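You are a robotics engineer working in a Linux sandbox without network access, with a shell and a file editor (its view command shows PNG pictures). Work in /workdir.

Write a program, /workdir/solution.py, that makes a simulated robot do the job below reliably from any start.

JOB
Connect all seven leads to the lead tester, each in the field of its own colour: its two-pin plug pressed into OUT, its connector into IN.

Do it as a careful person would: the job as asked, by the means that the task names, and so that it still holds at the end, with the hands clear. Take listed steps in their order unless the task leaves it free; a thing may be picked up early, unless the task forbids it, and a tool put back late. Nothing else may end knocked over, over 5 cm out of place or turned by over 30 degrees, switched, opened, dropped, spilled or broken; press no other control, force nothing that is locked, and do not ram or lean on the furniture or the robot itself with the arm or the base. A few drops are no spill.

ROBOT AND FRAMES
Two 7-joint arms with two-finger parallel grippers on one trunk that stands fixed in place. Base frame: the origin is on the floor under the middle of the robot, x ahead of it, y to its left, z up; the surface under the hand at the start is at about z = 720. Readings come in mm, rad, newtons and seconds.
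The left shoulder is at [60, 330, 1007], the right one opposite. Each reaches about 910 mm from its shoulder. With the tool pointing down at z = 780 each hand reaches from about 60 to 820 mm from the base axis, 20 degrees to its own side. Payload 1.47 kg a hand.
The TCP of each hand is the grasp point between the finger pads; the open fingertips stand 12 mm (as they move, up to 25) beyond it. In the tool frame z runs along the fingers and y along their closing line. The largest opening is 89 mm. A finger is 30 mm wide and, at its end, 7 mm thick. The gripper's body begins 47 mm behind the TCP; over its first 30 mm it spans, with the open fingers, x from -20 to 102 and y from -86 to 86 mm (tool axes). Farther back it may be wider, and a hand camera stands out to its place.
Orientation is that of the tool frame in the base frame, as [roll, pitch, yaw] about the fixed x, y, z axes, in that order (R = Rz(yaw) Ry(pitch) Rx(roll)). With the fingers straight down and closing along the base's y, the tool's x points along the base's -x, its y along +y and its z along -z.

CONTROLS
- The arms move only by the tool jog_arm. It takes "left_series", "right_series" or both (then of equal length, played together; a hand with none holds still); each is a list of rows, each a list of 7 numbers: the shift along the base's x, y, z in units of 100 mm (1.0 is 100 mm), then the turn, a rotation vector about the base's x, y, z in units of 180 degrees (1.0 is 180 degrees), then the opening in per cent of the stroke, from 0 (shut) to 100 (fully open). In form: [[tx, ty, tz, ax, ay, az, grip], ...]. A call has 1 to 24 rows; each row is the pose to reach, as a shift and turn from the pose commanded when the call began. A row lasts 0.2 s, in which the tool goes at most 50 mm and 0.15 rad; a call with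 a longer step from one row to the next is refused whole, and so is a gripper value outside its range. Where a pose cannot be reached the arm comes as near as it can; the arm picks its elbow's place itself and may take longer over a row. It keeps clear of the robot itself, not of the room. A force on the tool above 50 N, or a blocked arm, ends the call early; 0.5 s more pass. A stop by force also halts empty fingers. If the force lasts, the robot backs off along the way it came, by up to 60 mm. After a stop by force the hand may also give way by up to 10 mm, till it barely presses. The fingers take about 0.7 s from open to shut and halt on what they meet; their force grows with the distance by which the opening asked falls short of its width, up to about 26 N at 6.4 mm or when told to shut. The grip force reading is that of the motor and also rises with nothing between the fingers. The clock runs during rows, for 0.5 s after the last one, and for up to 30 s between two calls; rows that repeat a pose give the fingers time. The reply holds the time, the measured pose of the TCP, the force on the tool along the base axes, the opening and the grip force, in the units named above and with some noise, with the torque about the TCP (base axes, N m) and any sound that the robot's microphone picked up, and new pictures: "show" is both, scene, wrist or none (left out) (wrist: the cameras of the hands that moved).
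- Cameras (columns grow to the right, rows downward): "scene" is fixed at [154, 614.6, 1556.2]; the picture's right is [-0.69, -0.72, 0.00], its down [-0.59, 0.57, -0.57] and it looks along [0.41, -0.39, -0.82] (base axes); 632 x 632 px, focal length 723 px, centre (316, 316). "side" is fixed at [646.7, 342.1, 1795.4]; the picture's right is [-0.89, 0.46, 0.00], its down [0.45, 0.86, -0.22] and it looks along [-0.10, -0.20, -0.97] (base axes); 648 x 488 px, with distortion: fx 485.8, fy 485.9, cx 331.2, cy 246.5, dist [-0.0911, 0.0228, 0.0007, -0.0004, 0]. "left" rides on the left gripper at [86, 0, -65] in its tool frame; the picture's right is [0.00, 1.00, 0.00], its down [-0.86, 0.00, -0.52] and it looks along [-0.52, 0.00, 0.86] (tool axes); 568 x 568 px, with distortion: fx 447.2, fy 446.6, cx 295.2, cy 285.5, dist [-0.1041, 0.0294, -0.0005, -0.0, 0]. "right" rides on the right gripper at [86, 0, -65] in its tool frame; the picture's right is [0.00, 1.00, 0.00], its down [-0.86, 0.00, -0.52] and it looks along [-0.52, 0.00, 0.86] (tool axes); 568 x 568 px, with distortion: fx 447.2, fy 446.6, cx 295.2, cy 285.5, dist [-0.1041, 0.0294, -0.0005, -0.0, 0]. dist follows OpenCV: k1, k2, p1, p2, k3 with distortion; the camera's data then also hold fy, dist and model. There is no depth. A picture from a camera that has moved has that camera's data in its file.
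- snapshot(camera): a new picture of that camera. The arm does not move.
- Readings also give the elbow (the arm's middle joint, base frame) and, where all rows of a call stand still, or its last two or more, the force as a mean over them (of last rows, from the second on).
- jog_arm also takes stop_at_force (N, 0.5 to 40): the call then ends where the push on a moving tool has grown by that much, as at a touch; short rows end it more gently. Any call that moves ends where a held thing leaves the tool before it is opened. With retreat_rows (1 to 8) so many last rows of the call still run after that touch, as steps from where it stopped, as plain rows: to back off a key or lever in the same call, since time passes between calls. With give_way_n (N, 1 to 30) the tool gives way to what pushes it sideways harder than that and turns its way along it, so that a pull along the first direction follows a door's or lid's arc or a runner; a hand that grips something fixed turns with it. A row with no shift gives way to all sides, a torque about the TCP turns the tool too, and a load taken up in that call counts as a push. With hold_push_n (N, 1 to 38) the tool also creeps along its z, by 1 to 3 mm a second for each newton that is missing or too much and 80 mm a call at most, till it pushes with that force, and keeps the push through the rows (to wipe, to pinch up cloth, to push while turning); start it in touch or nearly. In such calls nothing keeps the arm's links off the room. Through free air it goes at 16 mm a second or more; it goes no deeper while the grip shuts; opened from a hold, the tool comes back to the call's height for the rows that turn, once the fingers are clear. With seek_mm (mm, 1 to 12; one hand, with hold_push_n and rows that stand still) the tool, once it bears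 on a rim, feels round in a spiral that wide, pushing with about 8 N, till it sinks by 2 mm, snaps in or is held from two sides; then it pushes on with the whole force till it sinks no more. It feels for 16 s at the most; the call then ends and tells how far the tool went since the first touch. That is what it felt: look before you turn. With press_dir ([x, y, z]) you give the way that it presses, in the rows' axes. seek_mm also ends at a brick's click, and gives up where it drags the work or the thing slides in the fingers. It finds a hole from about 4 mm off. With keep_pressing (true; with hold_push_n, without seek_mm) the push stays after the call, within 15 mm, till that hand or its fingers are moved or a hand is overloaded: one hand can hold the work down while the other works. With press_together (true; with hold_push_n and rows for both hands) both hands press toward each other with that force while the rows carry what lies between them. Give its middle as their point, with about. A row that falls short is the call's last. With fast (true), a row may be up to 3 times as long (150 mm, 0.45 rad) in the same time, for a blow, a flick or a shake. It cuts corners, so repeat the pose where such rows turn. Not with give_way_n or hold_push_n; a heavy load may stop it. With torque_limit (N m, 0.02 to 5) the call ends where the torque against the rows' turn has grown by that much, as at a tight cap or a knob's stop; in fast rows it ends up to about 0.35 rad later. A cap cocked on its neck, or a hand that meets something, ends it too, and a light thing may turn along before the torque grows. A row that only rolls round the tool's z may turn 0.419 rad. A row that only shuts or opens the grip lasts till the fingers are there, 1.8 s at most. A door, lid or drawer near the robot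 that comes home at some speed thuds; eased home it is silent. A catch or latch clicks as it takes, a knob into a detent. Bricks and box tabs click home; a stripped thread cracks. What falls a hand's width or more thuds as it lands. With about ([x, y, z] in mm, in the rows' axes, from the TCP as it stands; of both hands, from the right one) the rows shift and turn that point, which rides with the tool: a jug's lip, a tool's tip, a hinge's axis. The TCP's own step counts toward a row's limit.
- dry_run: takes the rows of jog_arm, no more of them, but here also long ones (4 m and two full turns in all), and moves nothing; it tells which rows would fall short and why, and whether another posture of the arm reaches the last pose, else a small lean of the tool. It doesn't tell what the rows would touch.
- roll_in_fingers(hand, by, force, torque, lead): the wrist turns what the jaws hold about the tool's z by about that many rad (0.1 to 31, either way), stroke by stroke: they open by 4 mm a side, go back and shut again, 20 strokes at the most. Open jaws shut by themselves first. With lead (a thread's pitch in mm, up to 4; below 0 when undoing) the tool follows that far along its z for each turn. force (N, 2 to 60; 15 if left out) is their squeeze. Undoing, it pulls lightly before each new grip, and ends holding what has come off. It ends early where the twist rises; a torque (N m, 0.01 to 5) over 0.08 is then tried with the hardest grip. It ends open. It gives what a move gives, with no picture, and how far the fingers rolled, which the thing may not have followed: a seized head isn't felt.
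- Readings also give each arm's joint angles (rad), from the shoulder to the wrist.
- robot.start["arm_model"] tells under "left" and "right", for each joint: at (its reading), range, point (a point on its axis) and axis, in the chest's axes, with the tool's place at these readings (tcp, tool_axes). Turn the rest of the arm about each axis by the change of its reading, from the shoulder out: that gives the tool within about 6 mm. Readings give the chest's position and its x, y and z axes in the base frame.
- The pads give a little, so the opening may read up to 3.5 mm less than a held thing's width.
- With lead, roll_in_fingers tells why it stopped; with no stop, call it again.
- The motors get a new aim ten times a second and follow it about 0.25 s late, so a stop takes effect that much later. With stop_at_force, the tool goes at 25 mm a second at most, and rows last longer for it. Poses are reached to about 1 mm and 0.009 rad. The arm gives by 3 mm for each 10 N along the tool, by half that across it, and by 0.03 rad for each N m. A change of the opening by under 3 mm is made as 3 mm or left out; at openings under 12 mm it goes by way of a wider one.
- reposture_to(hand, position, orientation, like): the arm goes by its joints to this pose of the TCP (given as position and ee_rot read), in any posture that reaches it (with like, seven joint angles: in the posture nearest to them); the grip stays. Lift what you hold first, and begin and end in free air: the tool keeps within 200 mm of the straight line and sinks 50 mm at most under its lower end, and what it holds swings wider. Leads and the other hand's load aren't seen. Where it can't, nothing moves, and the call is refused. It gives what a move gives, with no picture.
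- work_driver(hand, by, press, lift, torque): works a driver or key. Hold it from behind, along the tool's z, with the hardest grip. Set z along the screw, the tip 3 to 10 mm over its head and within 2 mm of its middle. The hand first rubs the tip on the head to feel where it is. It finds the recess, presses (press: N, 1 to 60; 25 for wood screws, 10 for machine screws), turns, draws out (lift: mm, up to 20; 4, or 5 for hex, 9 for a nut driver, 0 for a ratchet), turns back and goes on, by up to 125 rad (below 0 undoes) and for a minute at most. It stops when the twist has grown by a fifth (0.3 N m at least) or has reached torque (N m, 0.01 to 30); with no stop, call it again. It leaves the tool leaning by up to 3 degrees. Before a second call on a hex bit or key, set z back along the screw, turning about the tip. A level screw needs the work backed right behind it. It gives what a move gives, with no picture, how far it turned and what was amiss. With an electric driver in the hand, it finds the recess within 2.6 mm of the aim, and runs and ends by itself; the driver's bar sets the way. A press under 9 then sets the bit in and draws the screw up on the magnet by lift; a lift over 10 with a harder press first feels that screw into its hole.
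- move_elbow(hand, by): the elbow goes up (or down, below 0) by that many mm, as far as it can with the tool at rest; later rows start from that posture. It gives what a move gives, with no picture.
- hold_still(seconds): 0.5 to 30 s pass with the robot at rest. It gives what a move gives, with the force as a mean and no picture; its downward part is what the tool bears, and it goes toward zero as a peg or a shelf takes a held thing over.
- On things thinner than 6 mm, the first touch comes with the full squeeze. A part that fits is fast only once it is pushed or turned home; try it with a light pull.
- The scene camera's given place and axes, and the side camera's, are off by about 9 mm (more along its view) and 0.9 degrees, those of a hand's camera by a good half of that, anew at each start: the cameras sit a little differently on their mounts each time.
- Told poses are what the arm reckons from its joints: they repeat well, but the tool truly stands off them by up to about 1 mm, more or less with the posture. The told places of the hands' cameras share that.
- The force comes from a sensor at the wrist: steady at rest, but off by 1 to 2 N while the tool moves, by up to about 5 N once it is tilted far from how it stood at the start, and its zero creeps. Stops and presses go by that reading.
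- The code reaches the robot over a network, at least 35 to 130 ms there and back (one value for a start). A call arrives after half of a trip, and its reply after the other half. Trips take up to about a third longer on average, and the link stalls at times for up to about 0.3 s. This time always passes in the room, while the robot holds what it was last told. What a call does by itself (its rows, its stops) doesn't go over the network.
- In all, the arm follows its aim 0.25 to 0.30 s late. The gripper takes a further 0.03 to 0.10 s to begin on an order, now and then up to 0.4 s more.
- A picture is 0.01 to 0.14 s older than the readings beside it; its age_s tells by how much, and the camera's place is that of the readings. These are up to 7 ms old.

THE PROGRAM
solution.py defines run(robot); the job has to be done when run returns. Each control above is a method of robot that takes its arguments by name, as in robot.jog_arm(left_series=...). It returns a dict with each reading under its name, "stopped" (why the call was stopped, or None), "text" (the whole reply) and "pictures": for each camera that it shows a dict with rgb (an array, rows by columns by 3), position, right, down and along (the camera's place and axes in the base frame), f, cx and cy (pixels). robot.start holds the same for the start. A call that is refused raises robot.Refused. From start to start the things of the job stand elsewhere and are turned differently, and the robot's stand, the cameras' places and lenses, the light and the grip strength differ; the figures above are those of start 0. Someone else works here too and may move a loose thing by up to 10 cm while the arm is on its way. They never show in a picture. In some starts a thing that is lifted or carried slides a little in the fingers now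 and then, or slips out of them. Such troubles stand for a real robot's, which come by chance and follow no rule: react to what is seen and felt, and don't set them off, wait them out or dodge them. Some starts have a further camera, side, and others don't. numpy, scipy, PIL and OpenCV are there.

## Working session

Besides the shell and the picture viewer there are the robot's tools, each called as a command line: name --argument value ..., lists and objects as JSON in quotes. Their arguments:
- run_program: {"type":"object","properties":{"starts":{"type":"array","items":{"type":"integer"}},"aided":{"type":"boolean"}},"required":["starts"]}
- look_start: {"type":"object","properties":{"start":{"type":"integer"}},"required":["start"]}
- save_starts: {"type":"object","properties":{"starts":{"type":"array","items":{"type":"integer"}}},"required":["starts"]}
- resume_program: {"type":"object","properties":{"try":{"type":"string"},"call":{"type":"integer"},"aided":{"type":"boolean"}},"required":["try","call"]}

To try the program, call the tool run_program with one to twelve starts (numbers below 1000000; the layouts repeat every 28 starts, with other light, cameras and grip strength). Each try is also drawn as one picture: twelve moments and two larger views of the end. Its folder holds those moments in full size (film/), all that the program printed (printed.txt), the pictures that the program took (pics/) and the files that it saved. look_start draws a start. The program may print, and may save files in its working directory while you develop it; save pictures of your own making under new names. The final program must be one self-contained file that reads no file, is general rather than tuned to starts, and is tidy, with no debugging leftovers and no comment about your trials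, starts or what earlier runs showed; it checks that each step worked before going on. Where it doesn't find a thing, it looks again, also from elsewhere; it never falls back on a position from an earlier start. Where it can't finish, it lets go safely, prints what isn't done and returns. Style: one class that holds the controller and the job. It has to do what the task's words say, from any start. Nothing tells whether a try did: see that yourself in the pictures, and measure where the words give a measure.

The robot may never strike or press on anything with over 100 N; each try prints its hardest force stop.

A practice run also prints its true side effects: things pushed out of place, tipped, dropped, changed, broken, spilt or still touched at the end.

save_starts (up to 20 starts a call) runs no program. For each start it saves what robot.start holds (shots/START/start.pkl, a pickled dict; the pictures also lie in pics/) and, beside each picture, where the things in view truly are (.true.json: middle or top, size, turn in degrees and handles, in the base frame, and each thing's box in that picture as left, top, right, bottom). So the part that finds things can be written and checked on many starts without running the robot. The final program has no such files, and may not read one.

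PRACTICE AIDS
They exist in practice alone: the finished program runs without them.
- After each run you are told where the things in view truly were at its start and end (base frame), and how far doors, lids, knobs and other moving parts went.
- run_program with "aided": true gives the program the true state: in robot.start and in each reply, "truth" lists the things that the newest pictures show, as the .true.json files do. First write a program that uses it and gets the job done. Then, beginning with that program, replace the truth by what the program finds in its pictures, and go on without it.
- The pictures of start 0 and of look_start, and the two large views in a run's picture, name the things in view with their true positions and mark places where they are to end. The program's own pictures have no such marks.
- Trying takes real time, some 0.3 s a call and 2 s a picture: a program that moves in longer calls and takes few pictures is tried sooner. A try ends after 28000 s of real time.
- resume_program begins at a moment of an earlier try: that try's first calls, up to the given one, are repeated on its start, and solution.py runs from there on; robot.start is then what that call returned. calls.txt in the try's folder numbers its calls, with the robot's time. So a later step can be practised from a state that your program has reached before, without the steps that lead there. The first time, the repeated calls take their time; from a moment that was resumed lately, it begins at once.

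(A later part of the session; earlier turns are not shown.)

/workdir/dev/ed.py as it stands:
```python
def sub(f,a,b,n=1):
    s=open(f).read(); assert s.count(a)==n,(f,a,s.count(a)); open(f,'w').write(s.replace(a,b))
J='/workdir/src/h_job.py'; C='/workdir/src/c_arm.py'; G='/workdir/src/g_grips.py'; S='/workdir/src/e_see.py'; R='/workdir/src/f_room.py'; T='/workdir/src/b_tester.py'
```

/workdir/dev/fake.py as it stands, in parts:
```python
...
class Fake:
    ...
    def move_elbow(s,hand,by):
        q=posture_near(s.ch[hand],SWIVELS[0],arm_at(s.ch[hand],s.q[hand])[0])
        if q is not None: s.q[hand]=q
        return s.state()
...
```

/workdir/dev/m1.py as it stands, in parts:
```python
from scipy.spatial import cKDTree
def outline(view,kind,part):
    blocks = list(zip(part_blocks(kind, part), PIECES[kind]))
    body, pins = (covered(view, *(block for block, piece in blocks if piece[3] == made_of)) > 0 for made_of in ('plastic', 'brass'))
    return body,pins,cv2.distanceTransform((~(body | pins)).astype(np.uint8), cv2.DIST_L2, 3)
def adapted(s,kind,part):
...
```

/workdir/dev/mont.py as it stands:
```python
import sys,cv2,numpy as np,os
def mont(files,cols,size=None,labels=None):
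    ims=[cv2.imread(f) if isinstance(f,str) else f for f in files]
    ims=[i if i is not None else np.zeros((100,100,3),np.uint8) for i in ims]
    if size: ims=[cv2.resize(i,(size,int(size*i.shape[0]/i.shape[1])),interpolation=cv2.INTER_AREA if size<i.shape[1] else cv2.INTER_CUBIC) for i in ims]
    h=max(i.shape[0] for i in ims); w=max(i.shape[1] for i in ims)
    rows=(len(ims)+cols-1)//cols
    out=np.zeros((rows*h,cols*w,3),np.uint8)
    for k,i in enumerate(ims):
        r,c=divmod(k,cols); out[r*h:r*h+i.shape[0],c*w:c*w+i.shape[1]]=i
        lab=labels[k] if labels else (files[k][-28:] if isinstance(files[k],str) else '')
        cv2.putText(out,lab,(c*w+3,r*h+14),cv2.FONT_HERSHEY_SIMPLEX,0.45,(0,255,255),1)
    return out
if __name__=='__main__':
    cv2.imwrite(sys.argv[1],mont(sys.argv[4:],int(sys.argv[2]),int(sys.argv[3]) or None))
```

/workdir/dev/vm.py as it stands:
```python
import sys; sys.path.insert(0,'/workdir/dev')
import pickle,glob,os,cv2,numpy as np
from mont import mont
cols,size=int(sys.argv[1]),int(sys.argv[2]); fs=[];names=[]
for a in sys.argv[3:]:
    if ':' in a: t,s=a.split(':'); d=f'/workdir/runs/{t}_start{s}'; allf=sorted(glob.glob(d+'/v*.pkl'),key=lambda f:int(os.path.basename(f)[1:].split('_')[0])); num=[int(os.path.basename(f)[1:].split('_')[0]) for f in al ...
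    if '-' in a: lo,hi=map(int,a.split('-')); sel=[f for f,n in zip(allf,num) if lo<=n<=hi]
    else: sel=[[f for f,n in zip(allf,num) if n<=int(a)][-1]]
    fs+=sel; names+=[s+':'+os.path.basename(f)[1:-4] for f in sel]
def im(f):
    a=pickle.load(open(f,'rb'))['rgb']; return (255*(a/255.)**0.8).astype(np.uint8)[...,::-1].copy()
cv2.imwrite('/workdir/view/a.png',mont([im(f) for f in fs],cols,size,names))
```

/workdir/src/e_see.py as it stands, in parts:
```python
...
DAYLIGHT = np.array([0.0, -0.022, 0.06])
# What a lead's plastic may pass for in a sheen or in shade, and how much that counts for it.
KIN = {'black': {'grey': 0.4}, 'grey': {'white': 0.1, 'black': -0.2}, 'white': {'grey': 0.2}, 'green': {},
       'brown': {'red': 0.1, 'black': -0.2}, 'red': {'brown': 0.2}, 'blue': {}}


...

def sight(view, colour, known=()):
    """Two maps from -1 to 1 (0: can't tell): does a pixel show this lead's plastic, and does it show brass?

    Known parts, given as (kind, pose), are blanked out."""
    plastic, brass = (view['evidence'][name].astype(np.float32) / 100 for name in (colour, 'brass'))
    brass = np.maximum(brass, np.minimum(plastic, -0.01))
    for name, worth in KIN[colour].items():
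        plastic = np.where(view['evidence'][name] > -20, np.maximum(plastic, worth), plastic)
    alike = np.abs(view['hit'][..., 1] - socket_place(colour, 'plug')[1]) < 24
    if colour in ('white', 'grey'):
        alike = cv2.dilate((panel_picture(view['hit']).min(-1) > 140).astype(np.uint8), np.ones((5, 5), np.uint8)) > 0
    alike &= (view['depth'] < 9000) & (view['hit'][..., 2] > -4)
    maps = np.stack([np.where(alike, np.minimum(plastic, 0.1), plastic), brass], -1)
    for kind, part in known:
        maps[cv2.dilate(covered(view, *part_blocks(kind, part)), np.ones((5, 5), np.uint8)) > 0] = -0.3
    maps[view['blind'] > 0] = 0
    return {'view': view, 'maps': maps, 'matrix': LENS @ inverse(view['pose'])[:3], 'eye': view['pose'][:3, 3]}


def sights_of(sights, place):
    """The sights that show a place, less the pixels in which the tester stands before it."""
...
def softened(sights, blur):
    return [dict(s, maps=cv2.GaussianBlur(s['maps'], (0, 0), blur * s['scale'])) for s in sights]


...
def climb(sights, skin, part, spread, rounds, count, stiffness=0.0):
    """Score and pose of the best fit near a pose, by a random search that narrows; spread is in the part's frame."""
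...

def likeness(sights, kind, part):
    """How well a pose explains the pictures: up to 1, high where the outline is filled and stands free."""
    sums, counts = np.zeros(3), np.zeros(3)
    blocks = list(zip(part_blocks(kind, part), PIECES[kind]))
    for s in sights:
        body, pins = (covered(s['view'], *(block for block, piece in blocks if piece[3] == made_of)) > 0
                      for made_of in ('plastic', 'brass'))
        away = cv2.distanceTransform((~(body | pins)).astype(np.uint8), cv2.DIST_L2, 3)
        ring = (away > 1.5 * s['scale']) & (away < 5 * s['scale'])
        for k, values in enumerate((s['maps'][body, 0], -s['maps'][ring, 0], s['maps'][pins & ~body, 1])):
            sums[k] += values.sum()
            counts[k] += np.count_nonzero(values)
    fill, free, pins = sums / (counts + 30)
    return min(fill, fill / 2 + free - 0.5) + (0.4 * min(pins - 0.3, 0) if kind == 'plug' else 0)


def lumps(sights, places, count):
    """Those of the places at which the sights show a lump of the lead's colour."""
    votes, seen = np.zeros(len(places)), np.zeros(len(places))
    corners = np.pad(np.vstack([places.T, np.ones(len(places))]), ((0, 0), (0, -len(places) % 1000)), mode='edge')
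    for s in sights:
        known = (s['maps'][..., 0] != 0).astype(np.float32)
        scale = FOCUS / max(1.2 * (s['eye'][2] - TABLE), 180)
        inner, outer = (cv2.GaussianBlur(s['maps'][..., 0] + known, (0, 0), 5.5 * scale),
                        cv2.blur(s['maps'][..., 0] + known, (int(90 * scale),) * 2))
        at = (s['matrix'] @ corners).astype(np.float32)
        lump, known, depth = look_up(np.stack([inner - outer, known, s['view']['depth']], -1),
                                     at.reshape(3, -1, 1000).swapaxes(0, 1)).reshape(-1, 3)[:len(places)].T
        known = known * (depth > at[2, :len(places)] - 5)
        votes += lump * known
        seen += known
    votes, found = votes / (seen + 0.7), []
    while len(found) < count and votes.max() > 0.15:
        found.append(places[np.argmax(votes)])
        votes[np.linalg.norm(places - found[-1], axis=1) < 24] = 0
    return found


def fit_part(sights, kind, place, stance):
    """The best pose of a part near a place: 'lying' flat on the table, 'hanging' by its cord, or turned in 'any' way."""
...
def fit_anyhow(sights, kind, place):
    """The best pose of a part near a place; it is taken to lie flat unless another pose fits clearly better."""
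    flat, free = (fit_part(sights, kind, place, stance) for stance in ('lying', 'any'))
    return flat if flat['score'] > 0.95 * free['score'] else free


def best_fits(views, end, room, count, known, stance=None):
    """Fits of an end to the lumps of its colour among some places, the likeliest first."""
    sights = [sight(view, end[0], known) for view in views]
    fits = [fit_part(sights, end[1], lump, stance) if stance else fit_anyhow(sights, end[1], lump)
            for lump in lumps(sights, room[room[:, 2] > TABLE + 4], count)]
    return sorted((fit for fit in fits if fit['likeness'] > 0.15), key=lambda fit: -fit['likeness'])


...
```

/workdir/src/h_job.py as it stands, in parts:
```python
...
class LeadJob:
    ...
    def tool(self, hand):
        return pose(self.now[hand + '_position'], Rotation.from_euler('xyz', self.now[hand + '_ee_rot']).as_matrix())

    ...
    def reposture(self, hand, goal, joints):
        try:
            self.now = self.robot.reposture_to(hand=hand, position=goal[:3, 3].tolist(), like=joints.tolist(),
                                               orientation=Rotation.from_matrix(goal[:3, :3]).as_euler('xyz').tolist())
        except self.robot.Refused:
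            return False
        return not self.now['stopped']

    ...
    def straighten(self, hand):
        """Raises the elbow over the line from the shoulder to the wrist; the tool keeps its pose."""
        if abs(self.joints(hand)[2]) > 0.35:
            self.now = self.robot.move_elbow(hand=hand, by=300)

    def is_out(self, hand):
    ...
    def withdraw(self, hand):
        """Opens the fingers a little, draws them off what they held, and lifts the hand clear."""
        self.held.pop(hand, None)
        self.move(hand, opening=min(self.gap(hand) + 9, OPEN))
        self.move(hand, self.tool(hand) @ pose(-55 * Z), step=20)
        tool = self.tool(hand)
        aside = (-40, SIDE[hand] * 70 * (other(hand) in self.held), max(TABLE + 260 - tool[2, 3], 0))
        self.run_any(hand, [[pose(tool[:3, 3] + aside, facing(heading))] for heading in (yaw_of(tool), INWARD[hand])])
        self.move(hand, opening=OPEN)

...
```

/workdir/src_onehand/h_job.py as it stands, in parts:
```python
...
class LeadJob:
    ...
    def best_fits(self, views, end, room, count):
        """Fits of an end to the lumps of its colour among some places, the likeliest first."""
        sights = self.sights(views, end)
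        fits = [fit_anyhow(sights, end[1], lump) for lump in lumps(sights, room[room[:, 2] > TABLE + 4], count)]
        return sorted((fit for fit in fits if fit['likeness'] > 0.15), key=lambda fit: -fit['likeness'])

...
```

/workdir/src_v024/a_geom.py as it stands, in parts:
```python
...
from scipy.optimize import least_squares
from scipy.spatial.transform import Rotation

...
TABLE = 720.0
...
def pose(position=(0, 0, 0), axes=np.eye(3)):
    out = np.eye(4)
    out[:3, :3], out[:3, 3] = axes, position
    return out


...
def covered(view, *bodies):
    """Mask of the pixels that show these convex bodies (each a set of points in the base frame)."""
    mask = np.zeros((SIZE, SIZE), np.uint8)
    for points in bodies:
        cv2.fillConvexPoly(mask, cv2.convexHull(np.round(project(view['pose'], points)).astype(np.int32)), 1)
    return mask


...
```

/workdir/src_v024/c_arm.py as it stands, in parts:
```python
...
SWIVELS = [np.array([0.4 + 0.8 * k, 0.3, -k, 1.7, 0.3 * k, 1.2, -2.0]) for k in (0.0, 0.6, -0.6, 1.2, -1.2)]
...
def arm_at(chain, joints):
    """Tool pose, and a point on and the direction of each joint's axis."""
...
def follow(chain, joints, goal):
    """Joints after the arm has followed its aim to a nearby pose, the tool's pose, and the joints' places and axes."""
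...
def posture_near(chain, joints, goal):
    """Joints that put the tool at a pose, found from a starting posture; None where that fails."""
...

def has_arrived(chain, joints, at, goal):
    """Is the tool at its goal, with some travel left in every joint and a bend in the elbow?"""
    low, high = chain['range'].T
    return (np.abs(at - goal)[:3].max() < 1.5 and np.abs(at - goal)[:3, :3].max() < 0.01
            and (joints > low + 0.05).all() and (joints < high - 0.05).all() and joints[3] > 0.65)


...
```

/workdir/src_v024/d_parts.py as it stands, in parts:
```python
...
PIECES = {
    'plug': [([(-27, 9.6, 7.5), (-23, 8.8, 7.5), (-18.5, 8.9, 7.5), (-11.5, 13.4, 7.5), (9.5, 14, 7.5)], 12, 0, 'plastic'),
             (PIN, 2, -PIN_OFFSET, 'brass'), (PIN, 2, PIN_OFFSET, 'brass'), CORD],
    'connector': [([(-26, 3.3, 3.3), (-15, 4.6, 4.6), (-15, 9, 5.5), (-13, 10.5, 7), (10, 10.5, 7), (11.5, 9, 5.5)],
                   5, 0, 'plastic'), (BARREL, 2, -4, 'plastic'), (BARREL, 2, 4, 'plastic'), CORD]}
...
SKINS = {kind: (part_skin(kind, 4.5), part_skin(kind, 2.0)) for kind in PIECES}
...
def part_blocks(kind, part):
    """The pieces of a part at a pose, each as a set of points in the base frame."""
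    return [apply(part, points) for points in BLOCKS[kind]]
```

```bash
cd /workdir && cat dev/ins.py; python3 dev/ins.py 025 | cut -c1-170; python3 dev/hang.py 025 | cut -c1-150
```

```text
import sys,glob,re
for d in sorted(glob.glob(f'/workdir/runs/{sys.argv[1]}_start*')):
    L=open(d+'/log.txt').read().split('\n'); c=''; pre=None
    for i,l in enumerate(L):
        if l.startswith('>advance'): c=l.split()[1]
        if 'first touch' in l or 'heard: snap' in l:
            g=lambda s,k:[float(x) for x in re.search(k+r'=\[([^]]*)\]',s)[1].split(',')]
            p0,p1=g(L[i-1],' p'),g(l,' p'); t=lambda s:int(re.search(r' t=(\d+)',s)[1])
            print(d[-6:],c,l.split()[0],l.split()[2],'F0',g(L[i-1],'F'),'d',[round(a-b,1) for a,b in zip(p1,p0)],'F',g(l,'F'),re.search(r'gap=(\S+)',l)[1],t(l)-t(L[i-1]),'s','SNAP' if 'snap' in l else '')
start0 grey #95 l F0 [0.1, -0.5, -0.6] d [1.0, -1.4, -24.2] F [1.1, -1.3, -0.6] 28.1 4 s SNAP
start0 grey #106 r F0 [1.2, -1.0, -1.9] d [-3.1, -0.8, -25.2] F [1.9, -1.2, -1.9] 20.8 10 s SNAP
start0 green #160 l F0 [-0.9, 0.3, -0.1] d [-1.1, -1.6, -23.1] F [0.6, 0.0, 0.0] 28.1 5 s SNAP
start0 green #170 r F0 [1.1, -1.4, -2.2] d [-0.1, 0.1, -22.4] F [1.4, -1.5, -1.9] 20.8 5 s SNAP
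start0 blue #471 l F0 [0.4, 0.3, -0.3] d [-0.9, -1.0, -23.5] F [1.1, -0.1, -0.1] 28.1 5 s SNAP
start0 blue #502 r F0 [1.7, -1.3, -2.9] d [-2.0, 0.7, -23.9] F [1.6, -1.3, -1.8] 20.8 5 s SNAP
start0 white #560 l F0 [-2.0, -0.6, 0.2] d [-1.5, -1.8, -18.4] F [-1.0, 0.1, 2.0] 28.1 4 s 
start0 white #561 l F0 [-1.0, 0.1, 2.0] d [-0.1, 0.0, -0.1] F [0.7, 0.0, 6.4] 28.1 17 s 
start0 white #568 l F0 [-0.8, -0.2, -0.1] d [-1.3, -2.8, -18.7] F [0.6, 1.4, 2.1] 28.1 6 s 
start0 white #569 l F0 [0.6, 1.4, 2.1] d [-0.1, -0.1, -0.1] F [0.1, -0.4, 7.8] 28.1 17 s 
start0 white #572 l F0 [-1.0, 0.0, -0.6] d [-1.5, -0.5, -25.1] F [0.1, -0.1, 1.1] 28.1 5 s 
start0 white #573 l F0 [0.1, -0.1, 1.1] d [-0.1, -0.1, -0.1] F [3.4, -0.1, 5.5] 28.1 17 s 
start0 red #965 l F0 [0.4, 0.1, 0.0] d [-0.5, -1.3, -24.1] F [0.7, 0.0, 0.2] 28.1 4 s SNAP
start0 red #974 r F0 [2.4, -0.8, -1.7] d [-1.2, 0.4, -22.9] F [3.4, -0.2, -2.0] 20.8 5 s SNAP
start0 black #1021 l F0 [0.0, 0.2, -0.1] d [1.1, -4.3, -4.9] F [2.9, 2.1, 6.2] 28.1 17 s 
start0 black #1028 l F0 [0.1, 0.0, 0.0] d [5.6, 1.0, -7.4] F [0.0, 4.0, 6.8] 28.1 17 s 
start0 black #1031 l F0 [0.4, 0.3, -0.2] d [5.9, -2.3, -15.6] F [1.1, 4.5, 6.8] 28.1 18 s 
start1 grey #90 l F0 [0.1, 0.0, 0.1] d [0.7, -1.5, -23.4] F [1.4, 0.2, 0.8] 28.1 4 s SNAP
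start1 grey #101 r F0 [0.3, -0.1, 0.3] d [-1.3, -1.0, -20.4] F [1.3, 0.2, 0.4] 20.8 9 s SNAP
start1 green #152 l F0 [0.0, 0.5, 0.4] d [0.2, -1.1, -21.6] F [1.1, 0.8, 1.9] 28.1 4 s SNAP
start1 green #162 r F0 [0.5, 0.3, 0.1] d [-1.2, 0.5, -20.1] F [-0.5, -0.2, 1.8] 21.2 4 s SNAP
start1 brown #204 l F0 [0.0, 0.7, 0.8] d [-0.3, -1.1, -25.2] F [-0.1, 1.2, 1.9] 28.1 4 s SNAP
start1 brown #214 r F0 [-0.2, 0.2, 0.2] d [0.7, 0.1, -20.5] F [0.4, 0.1, 1.3] 20.8 3 s SNAP
start1 blue #270 l F0 [-0.1, 0.5, 1.0] d [-0.4, -0.7, -23.7] F [1.4, -0.3, 1.1] 28.1 5 s SNAP
start1 white #642 l F0 [0.5, 1.7, -0.7] d [-2.0, -0.7, -22.5] F [0.9, 1.1, -0.2] 28.1 5 s SNAP
start1 white #651 r F0 [-0.3, 0.2, 0.3] d [2.3, 1.4, -23.0] F [0.2, 0.7, 1.7] 20.8 11 s SNAP
start1 red #706 l F0 [0.2, 1.2, -0.8] d [0.1, -0.1, -4.2] F [-1.3, 0.3, 7.5] 28.1 17 s 
start1 red #713 l F0 [0.8, 1.5, -0.4] d [-1.9, 5.5, -7.3] F [-6.0, -1.0, 10.7] 28.1 18 s 
start1 red #716 l F0 [0.9, 0.8, -0.7] d [-4.9, 3.3, -14.4] F [-2.8, -4.3, 8.3] 28.4 18 s 
start2 grey #83 l F0 [0.4, -0.1, -0.2] d [0.5, 0.7, -21.7] F [0.7, -0.5, 0.3] 27.9 4 s SNAP
start2 grey #94 r F0 [-0.3, 0.0, 0.3] d [-2.5, 0.5, -25.2] F [0.0, -0.1, 2.3] 20.7 5 s SNAP
start2 green #145 l F0 [0.8, -0.8, 0.0] d [-0.7, 0.4, -24.6] F [2.3, -1.3, 0.2] 27.9 5 s SNAP
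start2 green #155 r F0 [0.0, 0.4, 0.6] d [0.2, 0.8, -19.9] F [0.9, 1.1, 0.2] 20.7 4 s SNAP
start2 brown #216 l F0 [1.1, -0.6, 0.2] d [-0.1, -0.3, -23.4] F [1.2, -0.9, 1.5] 27.9 4 s SNAP
start2 brown #226 r F0 [0.0, -0.3, 0.0] d [-6.4, 1.7, -16.2] F [1.6, 1.0, 0.5] 20.7 10 s 
start2 brown #227 r F0 [1.6, 1.0, 0.5] d [-0.1, 0.2, -1.1] F [6.1, -2.2, 8.9] 21.3 17 s 
start2 brown #234 r F0 [-0.1, -0.2, -0.1] d [-6.3, 0.4, -25.4] F [0.7, -0.3, 1.1] 20.7 10 s SNAP
start2 blue #285 l F0 [0.5, -0.6, 0.1] d [-3.8, -0.5, -25.5] F [1.8, -0.8, 0.7] 27.9 7 s SNAP
start2 blue #294 r F0 [0.2, -0.4, 0.0] d [-5.7, -0.4, -19.5] F [1.3, 0.3, 1.2] 20.7 14 s 
start2 blue #295 r F0 [1.3, 0.3, 1.2] d [-0.1, 0.1, -0.3] F [-1.2, -3.6, 9.6] 20.7 18 s 
start2 blue #302 r F0 [0.2, -0.5, -0.1] d [-3.2, 0.1, -24.6] F [1.2, -1.2, 0.6] 21.3 10 s SNAP
start3 green #311 l F0 [0.3, 1.9, -1.0] d [-0.2, -2.0, -22.8] F [0.8, 1.2, 0.6] 28.0 4 s SNAP
start3 green #321 r F0 [-0.2, 0.5, 0.0] d [0.1, -0.8, -20.0] F [0.0, 0.1, 0.9] 20.8 4 s SNAP
start3 red #773 l F0 [1.1, 2.2, -1.1] d [-2.9, -2.1, -23.1] F [1.7, 2.9, 0.2] 28.0 6 s SNAP
start3 red #782 r F0 [-0.5, 0.3, -0.2] d [0.6, 0.0, -18.6] F [0.5, 0.3, 1.7] 20.8 4 s SNAP
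start3 black #824 l F0 [0.3, 1.9, -0.8] d [-3.2, -2.3, -13.9] F [1.6, 2.0, 0.5] 28.4 7 s 
start3 black #825 l F0 [1.6, 2.0, 0.5] d [-0.1, -0.1, 0.0] F [0.6, 2.3, 7.0] 28.4 17 s 
start3 black #832 l F0 [0.6, 2.0, -0.7] d [-2.1, -2.7, -15.7] F [-0.1, 1.9, 1.8] 28.4 6 s 
start3 black #833 l F0 [-0.1, 1.9, 1.8] d [-0.1, -0.1, -0.3] F [1.8, 1.7, 6.8] 28.4 17 s 
start3 black #836 l F0 [0.3, 1.6, -0.7] d [-3.8, -1.1, -21.4] F [0.1, 1.7, 0.7] 28.4 7 s 
start3 black #837 l F0 [0.1, 1.7, 0.7] d [-0.2, 0.1, -0.6] F [4.8, 0.7, 7.0] 28.4 17 s 
025_start0 232 brown p like 0.85 err [0 0 0] tilt 10/11 roll err 1 gap 28.3 -
025_start0 316 brown c like 0.61 err [ 0  0 -2] tilt 47/134 roll err 12 -
025_start0 351 brown c like 0.64 err [ 1  0 -2] tilt 47/134 roll err 13 -
025_start0 403 brown p like 0.78 err [-1  0 -1] tilt 67/68 roll err 25 gap 28.3 -
025_start0 456 blue c like 0.80 err [1 0 0] tilt 7/7 roll err -4 gap 21.6 -
025_start0 547 white c like 0.67 err [0 0 0] tilt 6/6 roll err 10 gap 21.3 -
025_start0 951 red c like 0.81 err [ 1  0 -1] tilt 6/6 roll err -2 gap 21.3 seat tilt 2
025_start0 1008 black p like 0.43 err [-2  0  4] tilt 9/3 roll err -10 gap 28.3 seat tilt 9
025_start0 1108 black c like 0.54 err [ 2  0 -2] tilt 60/62 roll err -46 gap 23.9 -
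025_start1 191 brown c like 0.80 err [ 1  1 -1] tilt 4/6 roll err 10 gap 21.2 seat tilt 2
025_start1 255 blue c like 0.82 err [0 1 1] tilt 7/7 roll err -5 gap 21.2 -
025_start1 475 white p like 0.58 err [-1  0  1] tilt 2/4 roll err -2 gap 28.1 -
025_start1 629 white p like 0.66 err [0 2 0] tilt 66/65 roll err 19 gap 28.1 seat tilt 1
025_start1 692 red c like 0.83 err [0 2 0] tilt 6/6 roll err 2 gap 20.8 -
025_start2 203 brown c like 0.80 err [ 0 -1  1] tilt 6/6 roll err 22 gap 21.3 seat tilt 3
025_start2 271 blue c like 0.79 err [ 0 -1  2] tilt 8/7 roll err -5 gap 21.7 seat tilt 4
025_start3 92 grey c like 0.60 err [423  61 807] tilt 8/? roll err -72 gap 24.4 -
025_start3 297 green c like 0.84 err [426  66 805] tilt 7/? roll err -71 gap 21.2 -
025_start3 478 blue c like 0.70 err [0 1 3] tilt 9/7 roll err -15 gap 24.0 -
025_start3 521 blue c like 0.76 err [1 1 0] tilt 59/61 roll err 30 gap 21.2 -
025_start3 717 red p like 0.50 err [2 1 0] tilt 3/6 roll err 1 gap 30.0 -
025_start3 759 red p like 0.32 err [-2 -1  3] tilt 38/41 roll err -20 gap 29.2 seat tilt 6
025_start3 811 black p like 0.62 err [2 1 0] tilt 3/4 roll err -3 gap 28.4 seat tilt 5
```

```bash
cd /workdir && python3 dev/vm.py 4 400 025:0 104 559 1020 025:1 705 213 025:2 225 293 025:3 823
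```

```text
(no output)
```

View /workdir/view/a.png

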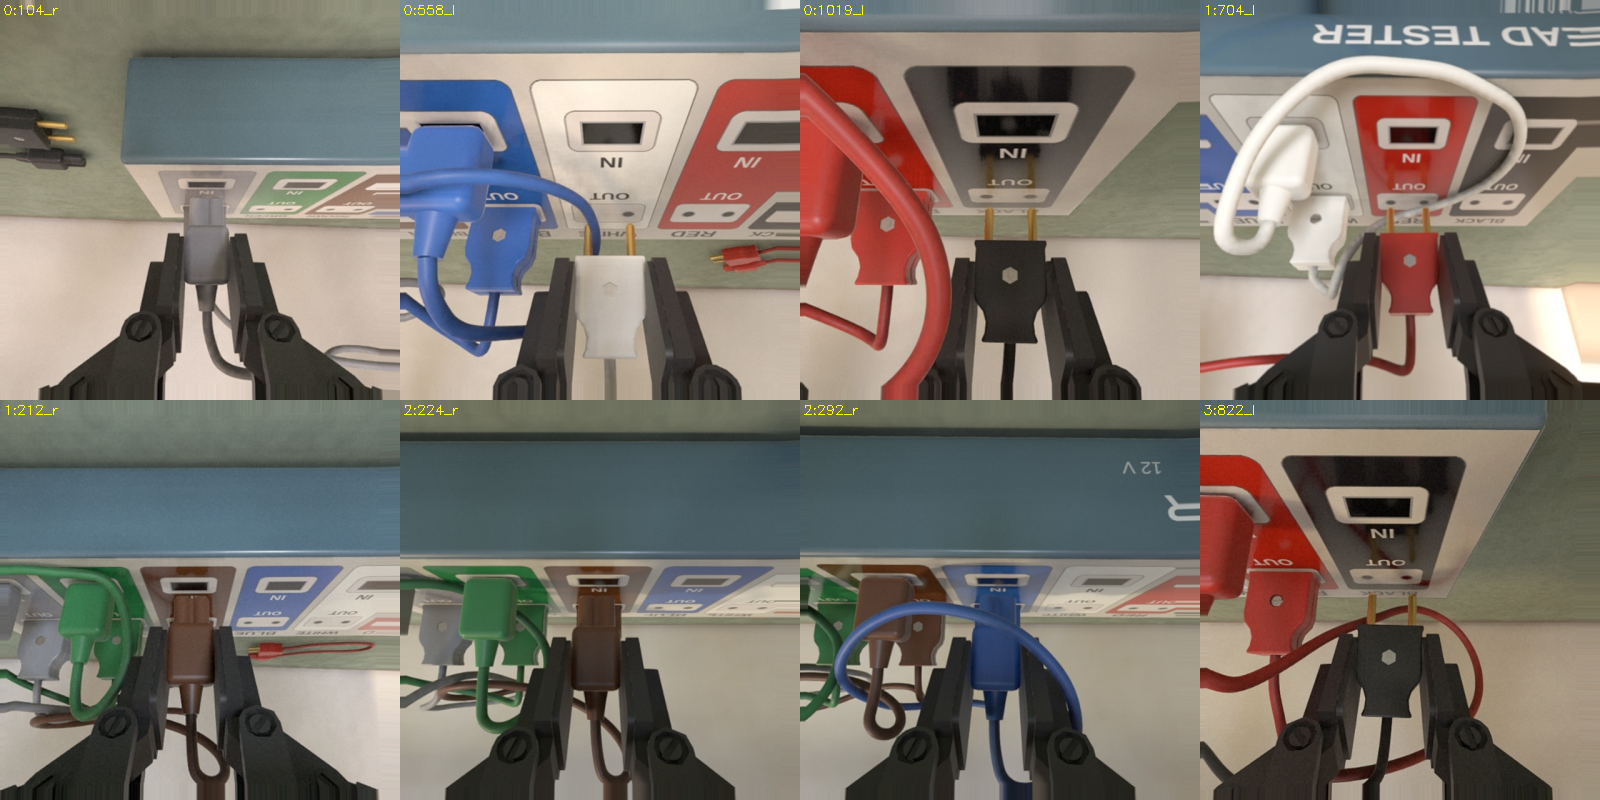

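```bash
cd /workdir && cp -r src src_v025 && python3 - <<'E'
exec(open('dev/ed.py').read())
# --- arms
sub(C,'''def has_arrived(''','''def straightening(chain, joints):
    """Postures in small steps that raise the elbow over the line from shoulder to wrist while the tool rests."""
    goal, postures = arm_at(chain, joints)[0], []
    target = posture_near(chain, SWIVELS[0], goal)
    count = 0 if target is None else int(np.abs(target - joints).max() / 0.35)
    for left in range(count, 0, -1):
        joints, at, _ = follow(chain, joints + (target - joints) / left, goal)
        if not has_arrived(chain, joints, at, goal):
            break
        postures.append(joints)
    return postures


def has_arrived(''')
sub(J,'''        """Raises the elbow over the line from the shoulder to the wrist; the tool keeps its pose."""
        if abs(self.joints(hand)[2]) > 0.35:
            self.now = self.robot.move_elbow(hand=hand, by=300)
''','''        tool = self.tool(hand)
        all(self.reposture(hand, tool, posture) for posture in straightening(self.chains[hand], self.joints(hand)))
''')
# --- seeing
sub(S,'''# What a lead's plastic may pass for in a sheen or in shade, and how much that counts for it.
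KIN = {'black': {'grey': 0.4}, 'grey': {'white': 0.1, 'black': -0.2}, 'white': {'grey': 0.2}, 'green': {},
       'brown': {'red': 0.1, 'black': -0.2}, 'red': {'brown': 0.2}, 'blue': {}}
''','''# What a lead's plastic may pass for in a sheen or in shade, and how much that counts for it: where a lead of that
# other colour may be, and where none can be.
KIN = {'black': {'grey': (0.4, 0.9)}, 'grey': {'white': (0.1, 0.5), 'black': (-0.2, 0.5)}, 'white': {'grey': (0.2, 0.9)},
       'brown': {'red': (0.1, 0.5), 'black': (-0.2, 0.0)}, 'red': {'brown': (0.2, 0.5)}, 'green': {}, 'blue': {}}
''')
sub(S,'''def sight(view, colour, known=()):''','''def sight(view, colour, known=(), absent=()):''')
sub(S,'''    Known parts, given as (kind, pose), are blanked out."""''','''    Known parts, given as (kind, pose), are blanked out; absent are the colours of leads that cannot be there."""''')
sub(S,'''np.maximum(plastic, worth), plastic)''','''np.maximum(plastic, worth[name in absent]), plastic)''')
sub(S,'''def likeness(sights, kind, part):
    """How well a pose explains the pictures: up to 1, high where the outline is filled and stands free."""
    sums, counts = np.zeros(3), np.zeros(3)
    blocks = list(zip(part_blocks(kind, part), PIECES[kind]))
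    for s in sights:
        body, pins = (covered(s['view'], *(block for block, piece in blocks if piece[3] == made_of)) > 0
                      for made_of in ('plastic', 'brass'))
        away = cv2.distanceTransform((~(body | pins)).astype(np.uint8), cv2.DIST_L2, 3)
''','''def outline(view, kind, part):
    """Masks of a part's plastic and brass in a view, and each pixel's distance from them."""
    blocks = list(zip(part_blocks(kind, part), PIECES[kind]))
    body, pins = (covered(view, *(points for points, piece in blocks if piece[3] == made_of)) > 0
                  for made_of in ('plastic', 'brass'))
    return body, pins, cv2.distanceTransform((~(body | pins)).astype(np.uint8), cv2.DIST_L2, 3)


def likeness(sights, kind, part):
    """How well a pose explains the pictures: up to 1, high where the outline is filled and stands free."""
    sums, counts = np.zeros(3), np.zeros(3)
    for s in sights:
        body, pins, away = outline(s['view'], kind, part)
''')
sub(S,'''def lumps(''','''def adapted(s, kind, part):
    """A sight in which the plastic near a part is told from the rest by the colours inside and around its outline."""
    (body, _, away), free = outline(s['view'], kind, part), s['view']['blind'] == 0
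    inside = (cv2.distanceTransform(body.astype(np.uint8), cv2.DIST_L2, 3) > 1.5 * s['scale']) & free
    zone = (away < 9 * s['scale']) & free
    ring = zone & (away > 2.5 * s['scale'])
    if min(inside.sum(), ring.sum()) < 40:
        return s
    colours = cv2.transform(cv2.GaussianBlur(s['view']['rgb'].astype(np.float32), (0, 0), 0.8),
                            np.array([(1, 1, 1), (9, -9, 0), (-4, -4, 8)]) / 36)
    near, far = (cKDTree(known[::max(len(known) // 400, 1)]).query(colours[zone], k=[20])[0][:, 0] + 0.4
                 for known in (colours[inside], colours[ring]))
    maps = s['maps'].copy()
    maps[zone, 0] = np.clip(2 * (far - near) / (far + near), -1, 1)
    return dict(s, maps=maps)


def polished(sights, kind, part):
    """A part's pose, fitted more finely by the colours that it has just here."""
    for _ in range(2):
        own = [adapted(s, kind, part) for s in sights_of(sights, part[:3, 3])]
        _, part = climb(softened(own, 0.6), SKINS[kind][1], part, np.array((1, 1, 1, 0.15, 0.06, 0.06)), 9, 72)
    return part


def lumps(''')
sub(S,'''def best_fits(views, end, room, count, known, stance=None):
    """Fits of an end to the lumps of its colour among some places, the likeliest first."""
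    sights = [sight(view, end[0], known) for view in views]
    fits = [fit_part(sights, end[1], lump, stance) if stance else fit_anyhow(sights, end[1], lump)
            for lump in lumps(sights, room[room[:, 2] > TABLE + 4], count)]
''','''def best_fits(sights, kinds, room, count, stance=None):
    """Fits of some kinds of end to the lumps that the sights show among some places, the likeliest first."""
    fits = [dict(fit_part(sights, kind, lump, stance) if stance else fit_anyhow(sights, kind, lump), kind=kind)
            for lump in lumps(sights, room[room[:, 2] > TABLE + 4], count) for kind in kinds]
''')
sub('/workdir/src/a_geom.py','''from scipy.spatial.transform''','''from scipy.spatial import cKDTree
from scipy.spatial.transform''')
E
grep -n "best_fits\|sight(\|known_ends" src/h_job.py
```

```text
229:            sights = [sight(view, colour, known) for view in views]
242:    def known_ends(self, colour):
252:        views, known = [view for view in views if view], self.known_ends(colour)
254:            for fit in best_fits(views, end, box_points(90, 90, -40, 40, 4) + place, 3, known)[:1]:
272:                for fit in best_fits(views, end, room, 4, self.known_ends(colour))[:2]:
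420:        sights = [sight(one, end[0], self.known_ends(end[0])) for one in [view] + earlier]
522:                for fit in best_fits(views, end, room, 2, self.known_ends(end[0]), 'hanging')[:1]:
```

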